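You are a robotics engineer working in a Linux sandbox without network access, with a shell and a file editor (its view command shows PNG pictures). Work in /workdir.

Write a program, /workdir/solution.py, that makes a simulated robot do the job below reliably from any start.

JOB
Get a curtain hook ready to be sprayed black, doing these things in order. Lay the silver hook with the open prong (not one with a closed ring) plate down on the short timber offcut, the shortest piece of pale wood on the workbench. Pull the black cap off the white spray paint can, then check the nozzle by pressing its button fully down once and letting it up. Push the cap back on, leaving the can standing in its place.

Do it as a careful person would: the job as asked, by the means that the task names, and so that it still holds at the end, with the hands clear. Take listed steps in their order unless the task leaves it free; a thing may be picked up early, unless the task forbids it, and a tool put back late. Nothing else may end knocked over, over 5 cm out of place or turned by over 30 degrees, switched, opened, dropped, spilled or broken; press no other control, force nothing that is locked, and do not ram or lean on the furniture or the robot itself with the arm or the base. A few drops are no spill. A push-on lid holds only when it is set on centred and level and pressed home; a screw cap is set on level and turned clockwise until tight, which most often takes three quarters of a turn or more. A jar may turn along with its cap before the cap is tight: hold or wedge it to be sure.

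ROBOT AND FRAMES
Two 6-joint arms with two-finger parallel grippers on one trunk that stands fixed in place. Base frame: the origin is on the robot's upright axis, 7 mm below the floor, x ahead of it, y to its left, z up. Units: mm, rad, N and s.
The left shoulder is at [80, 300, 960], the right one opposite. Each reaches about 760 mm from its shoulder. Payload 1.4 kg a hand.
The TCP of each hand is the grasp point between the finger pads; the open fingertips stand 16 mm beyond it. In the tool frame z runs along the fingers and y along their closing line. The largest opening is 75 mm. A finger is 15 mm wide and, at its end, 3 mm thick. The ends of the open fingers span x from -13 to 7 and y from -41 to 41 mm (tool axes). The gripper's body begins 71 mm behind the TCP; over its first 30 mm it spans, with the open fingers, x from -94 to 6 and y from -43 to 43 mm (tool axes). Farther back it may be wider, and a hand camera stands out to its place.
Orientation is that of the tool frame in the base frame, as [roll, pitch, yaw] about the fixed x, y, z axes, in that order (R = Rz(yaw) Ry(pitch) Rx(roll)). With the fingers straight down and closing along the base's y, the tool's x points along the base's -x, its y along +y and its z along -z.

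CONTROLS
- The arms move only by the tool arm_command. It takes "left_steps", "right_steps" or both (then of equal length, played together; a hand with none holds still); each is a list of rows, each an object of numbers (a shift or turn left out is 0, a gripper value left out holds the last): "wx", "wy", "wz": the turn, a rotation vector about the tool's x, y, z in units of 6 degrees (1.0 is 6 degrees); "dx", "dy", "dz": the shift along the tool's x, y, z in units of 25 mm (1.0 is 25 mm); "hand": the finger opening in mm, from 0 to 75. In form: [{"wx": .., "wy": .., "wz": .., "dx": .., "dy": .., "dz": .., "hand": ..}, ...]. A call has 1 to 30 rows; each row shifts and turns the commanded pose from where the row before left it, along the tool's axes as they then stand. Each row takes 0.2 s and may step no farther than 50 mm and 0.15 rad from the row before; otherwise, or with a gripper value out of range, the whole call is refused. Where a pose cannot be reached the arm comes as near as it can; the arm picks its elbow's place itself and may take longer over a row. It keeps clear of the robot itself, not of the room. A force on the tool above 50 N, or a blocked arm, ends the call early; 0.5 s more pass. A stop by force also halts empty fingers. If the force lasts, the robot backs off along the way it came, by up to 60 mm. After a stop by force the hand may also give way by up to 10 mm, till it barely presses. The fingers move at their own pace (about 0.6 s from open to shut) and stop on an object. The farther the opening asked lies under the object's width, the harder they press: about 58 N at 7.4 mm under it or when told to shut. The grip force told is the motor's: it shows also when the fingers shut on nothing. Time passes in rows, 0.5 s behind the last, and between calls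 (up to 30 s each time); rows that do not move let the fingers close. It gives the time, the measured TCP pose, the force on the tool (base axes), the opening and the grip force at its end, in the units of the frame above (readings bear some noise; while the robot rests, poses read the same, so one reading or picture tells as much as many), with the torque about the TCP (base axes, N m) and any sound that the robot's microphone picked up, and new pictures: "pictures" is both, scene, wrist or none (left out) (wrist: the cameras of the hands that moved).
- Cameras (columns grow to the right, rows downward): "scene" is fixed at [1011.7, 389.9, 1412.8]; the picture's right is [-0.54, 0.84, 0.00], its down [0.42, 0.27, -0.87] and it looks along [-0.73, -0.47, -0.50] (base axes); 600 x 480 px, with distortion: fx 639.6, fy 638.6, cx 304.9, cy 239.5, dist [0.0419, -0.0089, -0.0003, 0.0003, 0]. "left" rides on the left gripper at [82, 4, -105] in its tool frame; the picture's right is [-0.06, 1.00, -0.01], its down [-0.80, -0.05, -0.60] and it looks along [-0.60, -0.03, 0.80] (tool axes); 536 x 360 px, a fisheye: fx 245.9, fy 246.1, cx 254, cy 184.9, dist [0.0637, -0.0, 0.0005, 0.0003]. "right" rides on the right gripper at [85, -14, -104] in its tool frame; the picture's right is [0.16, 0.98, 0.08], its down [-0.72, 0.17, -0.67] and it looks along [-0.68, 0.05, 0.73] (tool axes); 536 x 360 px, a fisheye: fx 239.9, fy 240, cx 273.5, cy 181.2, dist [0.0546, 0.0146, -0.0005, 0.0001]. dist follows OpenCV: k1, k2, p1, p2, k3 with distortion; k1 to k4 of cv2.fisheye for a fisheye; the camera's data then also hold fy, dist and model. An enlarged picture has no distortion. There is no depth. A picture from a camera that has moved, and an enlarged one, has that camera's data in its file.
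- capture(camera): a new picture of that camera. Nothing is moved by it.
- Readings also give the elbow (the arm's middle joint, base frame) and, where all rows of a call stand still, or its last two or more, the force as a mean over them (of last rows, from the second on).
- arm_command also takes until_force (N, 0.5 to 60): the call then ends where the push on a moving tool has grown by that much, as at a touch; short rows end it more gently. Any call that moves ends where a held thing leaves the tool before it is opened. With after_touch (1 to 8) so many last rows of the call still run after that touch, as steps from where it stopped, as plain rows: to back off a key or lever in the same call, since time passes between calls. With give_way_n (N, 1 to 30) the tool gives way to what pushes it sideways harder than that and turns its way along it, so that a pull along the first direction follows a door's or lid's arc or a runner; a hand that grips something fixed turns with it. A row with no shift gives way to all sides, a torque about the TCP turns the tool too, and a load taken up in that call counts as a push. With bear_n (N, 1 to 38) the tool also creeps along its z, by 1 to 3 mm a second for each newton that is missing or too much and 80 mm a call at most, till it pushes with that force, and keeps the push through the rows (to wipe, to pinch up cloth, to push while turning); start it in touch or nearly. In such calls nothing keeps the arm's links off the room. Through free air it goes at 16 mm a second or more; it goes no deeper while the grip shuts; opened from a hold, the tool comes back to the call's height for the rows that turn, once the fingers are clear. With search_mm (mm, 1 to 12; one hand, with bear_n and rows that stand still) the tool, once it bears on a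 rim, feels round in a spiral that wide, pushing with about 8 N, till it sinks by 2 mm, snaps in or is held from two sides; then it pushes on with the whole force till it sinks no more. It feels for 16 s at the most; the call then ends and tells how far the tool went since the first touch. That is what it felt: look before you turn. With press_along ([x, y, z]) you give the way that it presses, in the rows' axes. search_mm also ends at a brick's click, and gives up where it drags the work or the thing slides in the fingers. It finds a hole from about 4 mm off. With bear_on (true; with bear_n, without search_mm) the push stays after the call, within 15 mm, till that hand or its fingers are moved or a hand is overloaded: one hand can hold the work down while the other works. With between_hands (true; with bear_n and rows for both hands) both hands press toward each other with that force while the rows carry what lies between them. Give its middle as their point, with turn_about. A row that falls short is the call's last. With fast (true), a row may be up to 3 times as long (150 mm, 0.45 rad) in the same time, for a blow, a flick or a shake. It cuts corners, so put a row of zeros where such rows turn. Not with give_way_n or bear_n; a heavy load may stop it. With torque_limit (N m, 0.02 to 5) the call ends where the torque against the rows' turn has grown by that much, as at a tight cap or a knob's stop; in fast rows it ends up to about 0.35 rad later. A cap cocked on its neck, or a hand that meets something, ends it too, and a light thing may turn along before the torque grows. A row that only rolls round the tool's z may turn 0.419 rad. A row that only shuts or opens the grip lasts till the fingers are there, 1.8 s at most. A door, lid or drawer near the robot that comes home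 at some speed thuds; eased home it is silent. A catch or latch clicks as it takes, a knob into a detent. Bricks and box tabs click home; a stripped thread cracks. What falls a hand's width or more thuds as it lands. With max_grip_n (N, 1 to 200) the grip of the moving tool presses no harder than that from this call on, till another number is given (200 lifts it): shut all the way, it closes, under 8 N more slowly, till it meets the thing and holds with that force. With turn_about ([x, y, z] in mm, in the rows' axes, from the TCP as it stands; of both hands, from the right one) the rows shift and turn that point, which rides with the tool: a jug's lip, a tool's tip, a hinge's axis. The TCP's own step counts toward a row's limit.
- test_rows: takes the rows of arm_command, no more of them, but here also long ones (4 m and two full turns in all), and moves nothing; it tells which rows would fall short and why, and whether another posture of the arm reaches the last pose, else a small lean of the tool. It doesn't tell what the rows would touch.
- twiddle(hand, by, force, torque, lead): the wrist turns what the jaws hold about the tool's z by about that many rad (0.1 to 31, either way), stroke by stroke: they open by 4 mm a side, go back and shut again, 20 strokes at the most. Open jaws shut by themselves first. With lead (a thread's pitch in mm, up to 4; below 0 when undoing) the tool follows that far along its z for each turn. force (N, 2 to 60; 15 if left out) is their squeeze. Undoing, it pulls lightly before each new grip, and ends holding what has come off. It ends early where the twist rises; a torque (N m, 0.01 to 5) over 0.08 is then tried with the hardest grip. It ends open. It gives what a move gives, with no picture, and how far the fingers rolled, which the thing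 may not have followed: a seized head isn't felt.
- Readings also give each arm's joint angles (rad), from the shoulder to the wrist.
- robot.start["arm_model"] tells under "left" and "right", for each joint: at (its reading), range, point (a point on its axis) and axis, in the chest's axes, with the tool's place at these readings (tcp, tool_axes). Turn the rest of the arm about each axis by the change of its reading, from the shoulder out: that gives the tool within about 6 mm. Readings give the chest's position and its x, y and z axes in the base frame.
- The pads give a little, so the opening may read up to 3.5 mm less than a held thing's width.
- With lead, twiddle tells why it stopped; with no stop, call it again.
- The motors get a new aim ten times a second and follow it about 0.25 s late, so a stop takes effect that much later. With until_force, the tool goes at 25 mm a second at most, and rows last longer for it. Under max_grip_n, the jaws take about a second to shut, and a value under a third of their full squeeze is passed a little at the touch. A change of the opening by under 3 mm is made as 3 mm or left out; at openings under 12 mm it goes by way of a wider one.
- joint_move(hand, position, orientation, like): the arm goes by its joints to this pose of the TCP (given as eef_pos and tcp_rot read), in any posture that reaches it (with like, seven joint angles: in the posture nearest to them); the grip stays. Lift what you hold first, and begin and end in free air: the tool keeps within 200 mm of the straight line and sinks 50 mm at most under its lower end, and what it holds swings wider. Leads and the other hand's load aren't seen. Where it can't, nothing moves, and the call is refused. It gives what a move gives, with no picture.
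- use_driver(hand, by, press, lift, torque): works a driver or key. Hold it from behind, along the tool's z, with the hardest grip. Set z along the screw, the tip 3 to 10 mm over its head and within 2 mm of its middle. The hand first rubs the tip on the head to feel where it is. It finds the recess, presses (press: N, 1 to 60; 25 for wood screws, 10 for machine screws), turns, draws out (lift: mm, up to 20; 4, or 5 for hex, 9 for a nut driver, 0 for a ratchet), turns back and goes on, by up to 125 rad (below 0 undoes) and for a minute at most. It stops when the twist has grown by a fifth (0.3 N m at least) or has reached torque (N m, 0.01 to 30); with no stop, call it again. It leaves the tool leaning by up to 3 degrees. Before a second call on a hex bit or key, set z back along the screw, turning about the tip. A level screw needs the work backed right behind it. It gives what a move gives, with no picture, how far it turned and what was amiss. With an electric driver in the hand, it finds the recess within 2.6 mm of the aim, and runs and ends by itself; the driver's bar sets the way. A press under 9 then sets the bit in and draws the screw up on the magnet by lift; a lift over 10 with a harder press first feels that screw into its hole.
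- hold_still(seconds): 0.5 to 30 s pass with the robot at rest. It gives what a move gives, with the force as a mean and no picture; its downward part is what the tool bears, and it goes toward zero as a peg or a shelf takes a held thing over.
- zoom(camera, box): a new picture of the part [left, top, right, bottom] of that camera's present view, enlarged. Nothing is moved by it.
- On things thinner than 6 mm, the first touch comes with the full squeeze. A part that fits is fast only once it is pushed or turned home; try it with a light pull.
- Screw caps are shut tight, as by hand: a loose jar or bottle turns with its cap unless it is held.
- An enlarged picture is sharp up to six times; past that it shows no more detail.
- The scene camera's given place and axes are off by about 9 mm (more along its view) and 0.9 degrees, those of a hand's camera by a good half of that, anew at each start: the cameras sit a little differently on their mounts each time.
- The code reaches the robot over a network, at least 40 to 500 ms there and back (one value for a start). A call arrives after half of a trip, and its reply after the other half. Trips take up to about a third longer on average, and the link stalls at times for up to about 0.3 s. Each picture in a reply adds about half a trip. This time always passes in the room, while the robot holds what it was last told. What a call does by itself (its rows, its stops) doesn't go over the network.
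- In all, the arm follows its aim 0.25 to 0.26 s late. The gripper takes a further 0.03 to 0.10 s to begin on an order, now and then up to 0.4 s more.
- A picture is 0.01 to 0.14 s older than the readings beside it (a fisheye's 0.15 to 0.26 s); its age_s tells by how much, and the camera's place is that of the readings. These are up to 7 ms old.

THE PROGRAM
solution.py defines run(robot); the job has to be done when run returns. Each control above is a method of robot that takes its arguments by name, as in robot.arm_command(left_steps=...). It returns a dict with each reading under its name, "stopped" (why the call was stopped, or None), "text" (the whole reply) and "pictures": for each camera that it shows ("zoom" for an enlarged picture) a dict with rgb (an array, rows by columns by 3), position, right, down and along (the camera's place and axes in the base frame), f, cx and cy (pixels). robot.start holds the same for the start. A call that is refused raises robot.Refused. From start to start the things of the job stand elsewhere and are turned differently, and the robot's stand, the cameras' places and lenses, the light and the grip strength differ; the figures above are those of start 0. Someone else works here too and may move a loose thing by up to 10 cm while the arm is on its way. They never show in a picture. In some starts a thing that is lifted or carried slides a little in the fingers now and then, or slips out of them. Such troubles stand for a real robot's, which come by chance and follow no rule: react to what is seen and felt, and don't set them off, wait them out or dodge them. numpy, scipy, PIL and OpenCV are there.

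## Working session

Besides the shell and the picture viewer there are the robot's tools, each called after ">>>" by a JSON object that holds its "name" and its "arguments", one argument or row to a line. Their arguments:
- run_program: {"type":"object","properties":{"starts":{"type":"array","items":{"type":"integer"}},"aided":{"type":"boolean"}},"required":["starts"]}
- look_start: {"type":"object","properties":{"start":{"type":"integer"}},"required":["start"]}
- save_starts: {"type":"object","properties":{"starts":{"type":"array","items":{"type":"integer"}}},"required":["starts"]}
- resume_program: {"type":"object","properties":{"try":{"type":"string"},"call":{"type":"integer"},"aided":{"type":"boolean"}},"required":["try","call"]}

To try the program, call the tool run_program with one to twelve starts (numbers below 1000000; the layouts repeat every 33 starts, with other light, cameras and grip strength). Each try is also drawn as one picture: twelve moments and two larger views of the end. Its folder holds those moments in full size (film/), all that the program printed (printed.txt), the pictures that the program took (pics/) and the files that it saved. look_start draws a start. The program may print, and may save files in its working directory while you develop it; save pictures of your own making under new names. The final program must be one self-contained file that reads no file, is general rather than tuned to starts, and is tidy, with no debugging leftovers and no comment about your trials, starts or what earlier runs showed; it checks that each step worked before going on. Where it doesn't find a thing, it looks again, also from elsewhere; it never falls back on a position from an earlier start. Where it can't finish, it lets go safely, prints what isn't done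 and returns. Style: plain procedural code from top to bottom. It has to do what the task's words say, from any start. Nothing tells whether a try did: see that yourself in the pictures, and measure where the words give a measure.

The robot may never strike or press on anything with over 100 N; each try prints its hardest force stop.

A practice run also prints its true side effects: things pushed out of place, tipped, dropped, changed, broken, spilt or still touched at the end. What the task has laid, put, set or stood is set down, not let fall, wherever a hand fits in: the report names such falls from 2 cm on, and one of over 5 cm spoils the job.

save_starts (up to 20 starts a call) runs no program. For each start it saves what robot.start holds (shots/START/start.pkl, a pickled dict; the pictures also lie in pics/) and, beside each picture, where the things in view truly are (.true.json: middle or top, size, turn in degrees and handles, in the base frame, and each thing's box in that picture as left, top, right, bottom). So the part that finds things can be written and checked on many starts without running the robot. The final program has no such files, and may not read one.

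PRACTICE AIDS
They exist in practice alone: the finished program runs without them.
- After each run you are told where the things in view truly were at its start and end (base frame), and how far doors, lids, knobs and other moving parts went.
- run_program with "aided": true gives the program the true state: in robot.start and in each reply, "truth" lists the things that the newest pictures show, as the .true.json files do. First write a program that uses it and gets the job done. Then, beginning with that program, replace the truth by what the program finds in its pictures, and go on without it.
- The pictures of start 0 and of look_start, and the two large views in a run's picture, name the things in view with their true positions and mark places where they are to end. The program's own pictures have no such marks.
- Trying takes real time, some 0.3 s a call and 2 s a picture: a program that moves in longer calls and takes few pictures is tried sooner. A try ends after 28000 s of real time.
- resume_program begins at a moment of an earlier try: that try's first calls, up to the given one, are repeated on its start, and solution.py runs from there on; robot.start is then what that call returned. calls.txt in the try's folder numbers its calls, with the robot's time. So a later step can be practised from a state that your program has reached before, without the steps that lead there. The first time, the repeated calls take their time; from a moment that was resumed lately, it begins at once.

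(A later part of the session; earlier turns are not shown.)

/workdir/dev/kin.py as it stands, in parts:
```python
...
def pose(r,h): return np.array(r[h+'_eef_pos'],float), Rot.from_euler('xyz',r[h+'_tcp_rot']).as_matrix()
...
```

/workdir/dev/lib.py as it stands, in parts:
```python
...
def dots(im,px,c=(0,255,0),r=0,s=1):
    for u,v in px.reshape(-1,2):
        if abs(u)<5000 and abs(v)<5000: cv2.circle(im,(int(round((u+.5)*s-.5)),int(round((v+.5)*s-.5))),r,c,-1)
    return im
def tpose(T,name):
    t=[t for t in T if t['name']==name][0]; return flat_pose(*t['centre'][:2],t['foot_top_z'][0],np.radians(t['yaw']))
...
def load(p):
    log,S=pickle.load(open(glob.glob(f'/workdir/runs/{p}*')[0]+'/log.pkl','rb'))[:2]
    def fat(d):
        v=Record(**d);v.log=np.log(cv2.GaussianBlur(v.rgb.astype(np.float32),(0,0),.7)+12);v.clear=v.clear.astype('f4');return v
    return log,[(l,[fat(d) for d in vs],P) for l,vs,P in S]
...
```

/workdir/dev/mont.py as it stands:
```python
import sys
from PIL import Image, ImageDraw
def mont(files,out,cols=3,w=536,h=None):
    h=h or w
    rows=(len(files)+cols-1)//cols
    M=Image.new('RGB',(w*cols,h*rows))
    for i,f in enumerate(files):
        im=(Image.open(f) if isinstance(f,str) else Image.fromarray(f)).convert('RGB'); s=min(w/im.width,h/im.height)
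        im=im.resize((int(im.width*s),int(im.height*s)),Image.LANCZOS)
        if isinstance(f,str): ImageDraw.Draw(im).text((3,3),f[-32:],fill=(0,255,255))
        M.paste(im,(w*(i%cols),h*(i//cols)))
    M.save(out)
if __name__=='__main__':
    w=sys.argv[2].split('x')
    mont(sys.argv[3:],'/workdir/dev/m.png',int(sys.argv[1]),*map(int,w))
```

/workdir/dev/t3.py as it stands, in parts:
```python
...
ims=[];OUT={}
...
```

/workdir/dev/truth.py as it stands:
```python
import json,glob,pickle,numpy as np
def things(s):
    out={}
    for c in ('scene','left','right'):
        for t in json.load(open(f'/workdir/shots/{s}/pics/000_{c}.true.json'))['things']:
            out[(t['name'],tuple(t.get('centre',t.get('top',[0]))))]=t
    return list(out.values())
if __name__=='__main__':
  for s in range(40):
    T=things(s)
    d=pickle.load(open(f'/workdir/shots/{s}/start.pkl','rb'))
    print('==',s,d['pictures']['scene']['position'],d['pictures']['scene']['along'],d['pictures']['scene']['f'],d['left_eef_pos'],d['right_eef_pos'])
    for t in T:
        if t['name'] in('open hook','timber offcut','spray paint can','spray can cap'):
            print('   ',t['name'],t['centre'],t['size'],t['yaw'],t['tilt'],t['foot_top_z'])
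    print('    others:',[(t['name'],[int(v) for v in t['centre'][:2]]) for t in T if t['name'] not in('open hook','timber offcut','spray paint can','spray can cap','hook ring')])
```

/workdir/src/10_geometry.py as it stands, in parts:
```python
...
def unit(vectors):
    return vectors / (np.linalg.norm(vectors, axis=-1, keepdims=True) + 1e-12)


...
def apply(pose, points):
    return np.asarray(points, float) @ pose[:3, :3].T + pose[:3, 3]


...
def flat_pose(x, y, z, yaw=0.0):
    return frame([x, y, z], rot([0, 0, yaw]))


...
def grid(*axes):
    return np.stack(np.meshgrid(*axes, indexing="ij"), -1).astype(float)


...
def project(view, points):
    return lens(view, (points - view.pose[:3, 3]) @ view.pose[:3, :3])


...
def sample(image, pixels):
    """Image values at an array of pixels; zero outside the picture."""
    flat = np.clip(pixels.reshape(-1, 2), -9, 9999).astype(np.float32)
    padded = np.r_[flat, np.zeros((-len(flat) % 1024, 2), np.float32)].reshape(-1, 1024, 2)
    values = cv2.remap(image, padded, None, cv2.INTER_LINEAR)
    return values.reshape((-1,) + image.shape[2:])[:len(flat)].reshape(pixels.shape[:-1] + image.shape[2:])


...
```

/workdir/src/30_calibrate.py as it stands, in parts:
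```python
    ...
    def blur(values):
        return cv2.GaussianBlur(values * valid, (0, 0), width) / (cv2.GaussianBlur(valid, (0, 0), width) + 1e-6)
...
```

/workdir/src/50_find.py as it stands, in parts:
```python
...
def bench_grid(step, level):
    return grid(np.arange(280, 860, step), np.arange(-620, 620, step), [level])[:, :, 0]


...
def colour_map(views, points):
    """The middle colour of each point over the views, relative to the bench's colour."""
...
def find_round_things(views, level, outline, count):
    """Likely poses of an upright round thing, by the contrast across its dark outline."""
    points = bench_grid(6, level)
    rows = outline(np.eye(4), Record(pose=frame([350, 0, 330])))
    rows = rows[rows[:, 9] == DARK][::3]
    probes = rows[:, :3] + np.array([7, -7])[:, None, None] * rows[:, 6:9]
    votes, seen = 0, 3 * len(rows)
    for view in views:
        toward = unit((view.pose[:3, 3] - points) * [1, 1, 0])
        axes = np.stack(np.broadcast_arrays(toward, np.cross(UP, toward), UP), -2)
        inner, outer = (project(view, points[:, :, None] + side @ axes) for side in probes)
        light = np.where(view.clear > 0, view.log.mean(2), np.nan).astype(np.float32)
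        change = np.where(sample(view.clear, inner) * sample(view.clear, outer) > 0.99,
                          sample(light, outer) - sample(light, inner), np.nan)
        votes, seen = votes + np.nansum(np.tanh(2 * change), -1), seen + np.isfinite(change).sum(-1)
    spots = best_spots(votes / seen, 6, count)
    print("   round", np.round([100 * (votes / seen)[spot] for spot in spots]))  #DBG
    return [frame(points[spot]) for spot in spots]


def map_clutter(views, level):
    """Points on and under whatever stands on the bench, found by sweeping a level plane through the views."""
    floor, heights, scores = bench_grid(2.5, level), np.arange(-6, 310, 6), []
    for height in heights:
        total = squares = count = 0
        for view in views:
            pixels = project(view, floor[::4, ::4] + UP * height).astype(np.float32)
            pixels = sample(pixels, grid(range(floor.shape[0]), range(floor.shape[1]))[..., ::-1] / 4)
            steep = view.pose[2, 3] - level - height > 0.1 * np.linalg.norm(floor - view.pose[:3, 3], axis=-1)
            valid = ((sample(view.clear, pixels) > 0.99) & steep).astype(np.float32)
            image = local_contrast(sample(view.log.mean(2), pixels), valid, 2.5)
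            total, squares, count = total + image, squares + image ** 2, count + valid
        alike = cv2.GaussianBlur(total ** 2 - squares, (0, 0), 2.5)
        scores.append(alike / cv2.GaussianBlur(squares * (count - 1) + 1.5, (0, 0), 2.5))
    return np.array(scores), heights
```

View /workdir/dev/m.png

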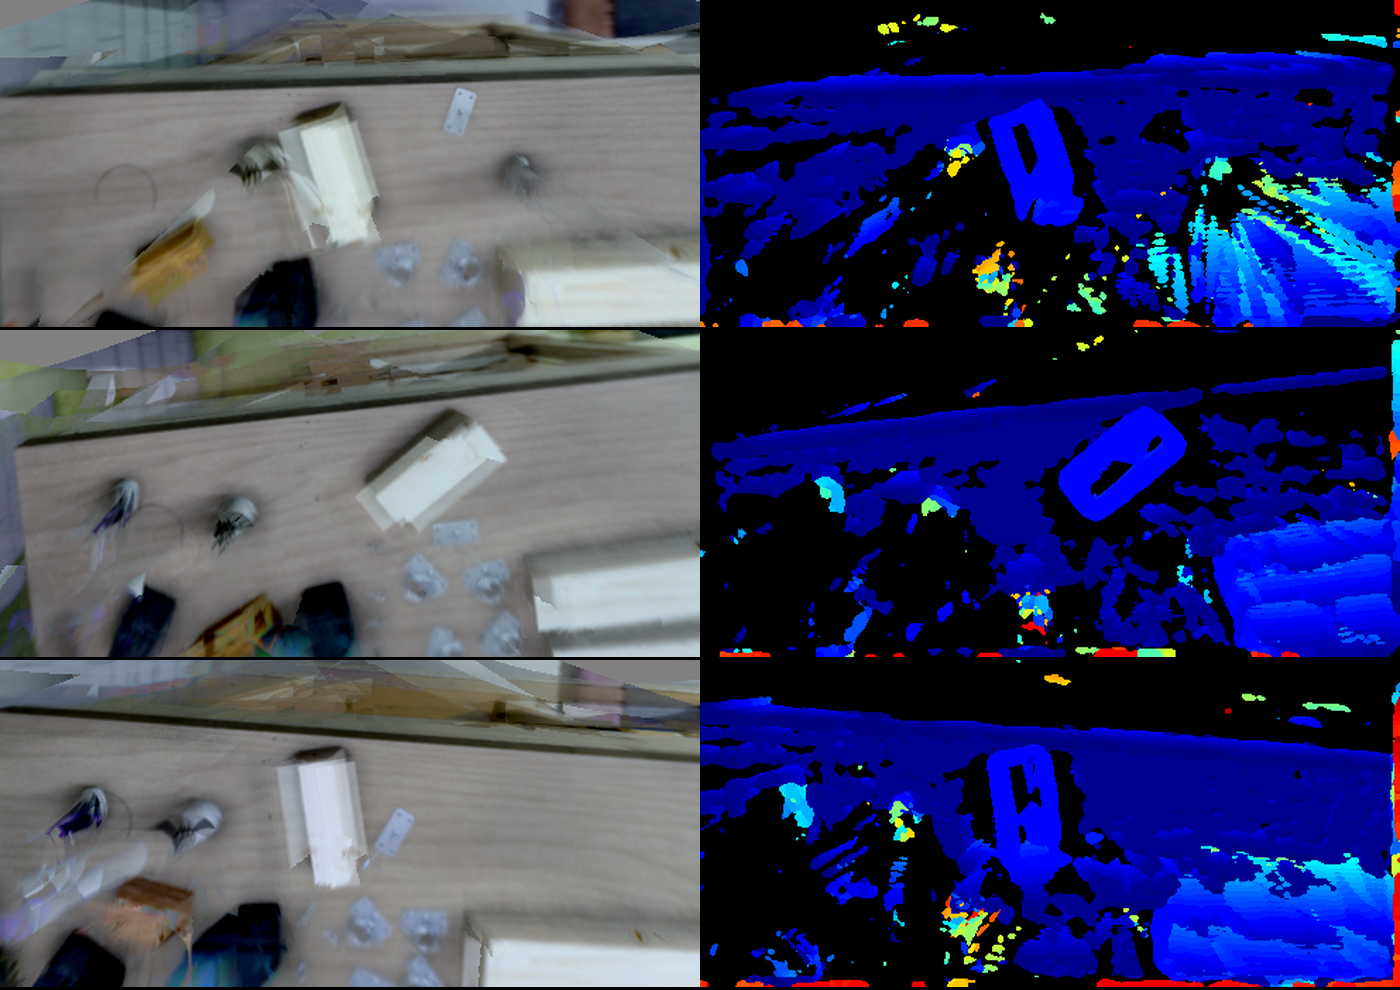

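```bash
cd /workdir/dev && python3 t3.py | cut -c1-150 | grep bench; cat > t13.py <<'E'
from lib import *
import time
C=pickle.load(open('cal.pkl','rb'));ims=[]
def clutter(views,level):
    xs,ys,zs=np.arange(340,860,6),np.arange(-600,600,2.5),level+np.arange(-10,310,5)
    coarse=grid(xs,zs,ys[::8])[...,[0,2,1]]
    total=squares=count=0;cells=[]
    for view in views:
        px=project(view,coarse).astype('f4').reshape(-1,coarse.shape[2],2)
        px=sample(px,grid(range(len(px)),np.minimum(np.arange(len(ys))/8,coarse.shape[2]-1))[...,::-1])
        valid=cv2.erode((sample(view.clear,px)>.99).astype('f4'),np.ones((1,5)))
        c=sample(view.log,px);c=c+1.0*(c-c.mean(-1,keepdims=True))
        g=cv2.filter2D(c,-1,np.array([[-1,-2,0,2,1]])/3)*valid[...,None]
        g/=np.sqrt(cv2.blur((g**2).sum(-1),(5,1))+EPS**2)[...,None]
        total,squares,count=total+g,squares+(g**2).sum(-1),count+valid
        cells.append(np.where(valid>0,(px[...,1]//3)*200+px[...,0]//3,0).astype('i4').ravel())
    sh=(len(xs),len(zs),len(ys))
    bl=lambda a:ndimage.gaussian_filter(a.reshape(sh),(0,1.3,5))
    score=bl((total**2).sum(-1)-squares)/bl((squares+.06*count+.15)*np.maximum(count-1,1.5))
    s=score.ravel();ok=np.flatnonzero(s>.25);wins=0
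    for cell in cells:
        best=np.zeros(200*200);np.maximum.at(best,cell[ok],s[ok]);best[0]=9;wins=wins+(s[ok]>.93*best[cell[ok]])
    ok=ok[(wins>=np.maximum(3,.6*count.ravel()[ok]))&(s[ok]>TH)]
    i,k,j=np.unravel_index(ok,sh)
    return np.c_[xs[i],ys[j],zs[k]]
EPS,TH=.2,.33
def draw(P,T,z):
    H=np.zeros((90,200));np.maximum.at(H,(((P[:,0]-340)//6).astype(int),((P[:,1]+600)//6).astype(int)),P[:,2]-z+11)
    im=cv2.resize((cv2.applyColorMap((H*255/320).astype('u1'),cv2.COLORMAP_JET)[...,::-1]*(H>0)[...,None]).astype('u1'),None,fx=3,fy=3,interpolation=0)
    for t in T:
        if 'size' in t and t['foot_top_z'][1]-z>30:
            c=apply(flat_pose(*t['centre'],np.radians(t['yaw'])),np.array([[1,1,0],[1,-1,0],[-1,-1,0],[-1,1,0]])*np.array(t['size'])/2)
            cv2.polylines(im,[np.c_[(c[:,1]+600)/2,(c[:,0]-340)/2].astype('i4')],True,(255,0,255) if 'glue' in t['name'] else (255,255,255))
    return im
if __name__=='__main__':
  for k,(A,V,Z,S,T,z) in C.items():
    t0=time.time();P=clutter(V,z);print(k,len(P),time.time()-t0);ims.append(draw(P,T,z))
  mont(ims,'m.png',2,600,275)
E
python3 t13.py
```

```text
7_start0 bench err -5.3 [-0.01  0.28  0.19 -1.69 -1.55  0.47] [-0.21  0.32  0.04 -0.03  0.13 -4.12] [ 5.44 -7.66 -0.89] [ 2.09 -3.66 -1.47] 7s
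7_start1 bench err -5.0 [ 0.48  0.31  0.18 -3.17 -0.2   1.  ] [-0.34  0.3  -0.15 -1.26  0.19 -0.77] [11.67 -9.1   0.36] [ 7.07 -0.    0.4 ] 7s
_start12 bench err -5.0 [-0.31  0.48  0.04  1.53  0.04 -2.08] [0.61 0.3  0.17 0.69 0.74 0.67] [-4.07  4.49 -3.29] [-2.67  1.13 -2.53] 8s
7_start2 bench err -4.6 [0.77 0.42 0.31 0.49 0.56 1.61] [-0.87  0.56  0.12  2.7  -1.09 -1.66] [-2.59 -3.37 -3.7 ] [-8.98 -5.45 -4.79] 8s
7_start7 bench err 0.3 [-1.1   0.22 -0.02  1.08 -4.05 -2.5 ] [-0.21  0.04  0.12  0.79 -0.77 -3.12] [-5.17 -2.98 -1.52] [-2.98 -1.9  -1.19] 7s
7_start8 bench err 2.6 [-0.79 -0.    0.12  0.6  -1.9  -1.53] [-0.59 -0.09 -0.2  -0.13 -3.68  1.14] [-2.64  0.21 -0.86] [-1.67  8.86  1.82] 7s
0 6022 2.5203664302825928
1 7869 2.443824052810669
12 7804 2.39420223236084
2 8084 2.374401330947876
7 6765 2.401237726211548
8 7099 2.425642967224121
```

View /workdir/dev/m.png

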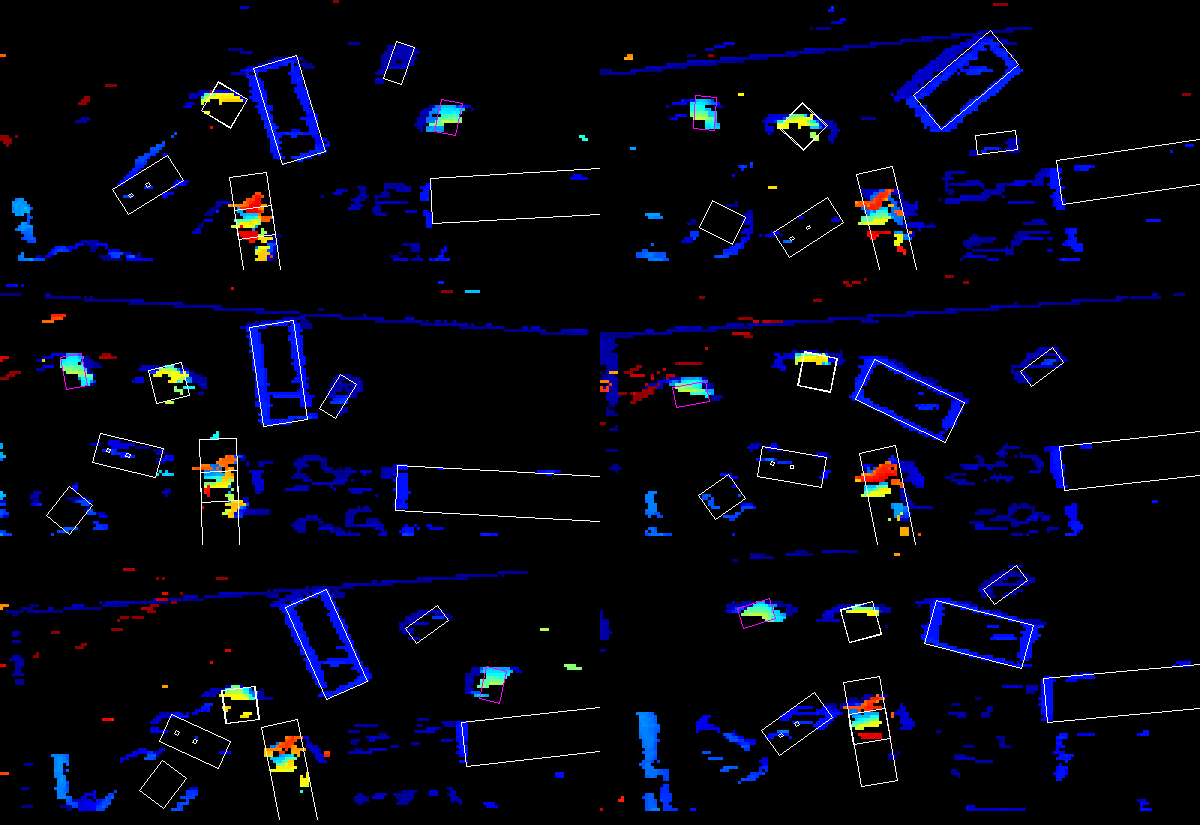

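```bash
cd /workdir && python3 - <<'E'
s=open('src/50_find.py').read()
s=s[:s.index("def map_clutter")]+'''def map_clutter(views, level):
    """Points on whatever stands on the bench: those where the views show the same sideways change of colour."""
    xs, ys, zs = np.arange(340, 860, 6), np.arange(-600, 601, 2.5), level + np.arange(-10, 300, 5)
    sparse = grid(xs, zs, ys[::8])[..., [0, 2, 1]].reshape(len(xs) * len(zs), -1, 3)
    between = grid(range(len(sparse)), np.arange(len(ys)) / 8)[..., ::-1]
    total, squares, count, rays = 0, 0, 0, []
    for view in views:
        pixels = sample(project(view, sparse).astype(np.float32), between)
        below = sample(unit(sparse - view.pose[:3, 3])[..., 2].astype(np.float32), between) < -0.06
        valid = cv2.erode(((sample(view.clear, pixels) > 0.99) & below).astype(np.float32), np.ones((1, 5)))
        colour = sample(2 * view.log - view.log.mean(2, keepdims=True), pixels)
        change = cv2.filter2D(colour, -1, np.array([[-1, -2, 0, 2, 1]]) / 3) * valid[..., None]
        change /= np.sqrt(cv2.blur((change ** 2).sum(-1), (5, 1)) + 0.04)[..., None]
        total, squares, count = total + change, squares + (change ** 2).sum(-1), count + valid
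        rays.append((valid * (pixels // 3 @ [1, 200])).astype(int).ravel())
    alike, most = (ndimage.gaussian_filter(part.reshape(len(xs), len(zs), -1), (0, 1.3, 5)) for part in (
        (total ** 2).sum(-1) - squares, (squares + 0.06 * count + 0.15) * np.maximum(count - 1, 1.5)))
    cells = np.flatnonzero(alike > 0.31 * most)
    score, wins = (alike / most).ravel()[cells], 0
    for ray in rays:
        best = np.r_[9, np.zeros(ray.max())]
        np.maximum.at(best, ray[cells], score)
        wins = wins + (score > 0.93 * best[ray[cells]])
    solid = np.zeros(alike.shape, bool)
    solid.flat[cells[wins >= np.maximum(3, 0.55 * count.ravel()[cells])]] = True
    solid[:, zs < level + 15] = False
    lumps = ndimage.label(ndimage.maximum_filter(solid, (2, 5, 3)))[0] * solid
    i, k, j = np.nonzero(solid & (np.bincount(lumps.ravel())[lumps] > 70))
    return np.c_[xs[i], ys[j], zs[k]]


def map_bare_bench(views, level):
    """Rows of x, y and the distance to the nearest place that does not look like bare bench."""
    points = bench_grid(5, level)
    colour = cv2.GaussianBlur(colour_map(views, points), (0, 0), 1)
    colour -= np.median(colour[(abs(points[..., 0] - 500) < 80) & (abs(points[..., 1]) < 500)], 0)
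    light = colour.mean(-1)
    bare = (abs(light) < 0.3) & (np.linalg.norm(colour - light[..., None], axis=-1) < 0.07)
    room = 5 * ndimage.distance_transform_edt(np.pad(bare, 1))[1:-1, 1:-1]
    return np.dstack([points[..., :2], room])[::4, ::4].reshape(-1, 3)
'''
s=s.replace('''        light = np.where(view.clear > 0, view.log.mean(2), np.nan).astype(np.float32)
        change = np.where(sample(view.clear, inner) * sample(view.clear, outer) > 0.99,
                          sample(light, outer) - sample(light, inner), np.nan)
        votes, seen = votes + np.nansum(np.tanh(2 * change), -1), seen + np.isfinite(change).sum(-1)
''','''        light, valid = view.log.mean(2), sample(view.clear, inner) * sample(view.clear, outer) > 0.99
        votes += (valid * np.tanh(2 * (sample(light, outer) - sample(light, inner)))).sum(-1)
        seen += valid.sum(-1)
''')
open('src/50_find.py','w').write(s)
s=open('dev/t13.py').read()
a=s.index('def clutter');b=s.index('def draw')
s=s[:a]+s[b:]
s=s.replace("P=clutter(V,z);print(k,len(P),time.time()-t0);ims.append(draw(P,T,z))","P=map_clutter(V,z);g=tpose(T,'glue bottle')[:2,3];print(k,len(P),time.time()-t0,'glue top',P[np.linalg.norm(P[:,:2]-g,axis=1)<40,2].max()-z);B=map_bare_bench(V,z);B=B[B[:,2]>55];ims.append(dots(draw(P,T,z),np.c_[B[:,1]+600,B[:,0]-340]/2,r=1))").replace("2,600,275","3,500,230")
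open('dev/t13.py','w').write(s)
E
cd dev; python3 t13.py
```

```text
0 4424 2.3329343795776367 glue top 170.0
1 4336 2.101327419281006 glue top 170.0Traceback (most recent call last):
  File "/workdir/dev/t13.py", line 14, in <module>
    t0=time.time();P=map_clutter(V,z);g=tpose(T,'glue bottle')[:2,3];print(k,len(P),time.time()-t0,'glue top',P[np.linalg.norm(P[:,:2]-g,axis=1)<40,2].max()-z);B=map_bare_bench(V,z);B=B[B[:,2]>55];ims.append(dots(draw(P,T,z),np.c_[B[:,1]+600,B[:,0]-340]/2,r=1))
                                                                                                                                                                                                                     ~~~~^^^^^^^
  File "/workdir/dev/t13.py", line 5, in draw
    H=np.zeros((90,200));np.maximum.at(H,(((P[:,0]-340)//6).astype(int),((P[:,1]+600)//6).astype(int)),P[:,2]-z+11)
                         ~~~~~~~~~~~~~^^^^^^^^^^^^^^^^^^^^^^^^^^^^^^^^^^^^^^^^^^^^^^^^^^^^^^^^^^^^^^^^^^^^^^^^^^^^^
IndexError: index 200 is out of bounds for axis 1 with size 200
```

```bash
cd /workdir/dev; sed -i 's/(90,200)/(90,201)/' t13.py; python3 t13.py
```

```text
0 4424 2.606839418411255 glue top 170.0
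1 4336 2.272808313369751 glue top 170.0
12 4151 2.2930564880371094 glue top 170.0
2 4203 2.2980217933654785 glue top 170.0
7 3988 2.3523926734924316 glue top 165.0
8 5383 2.289834976196289 glue top 170.0
```

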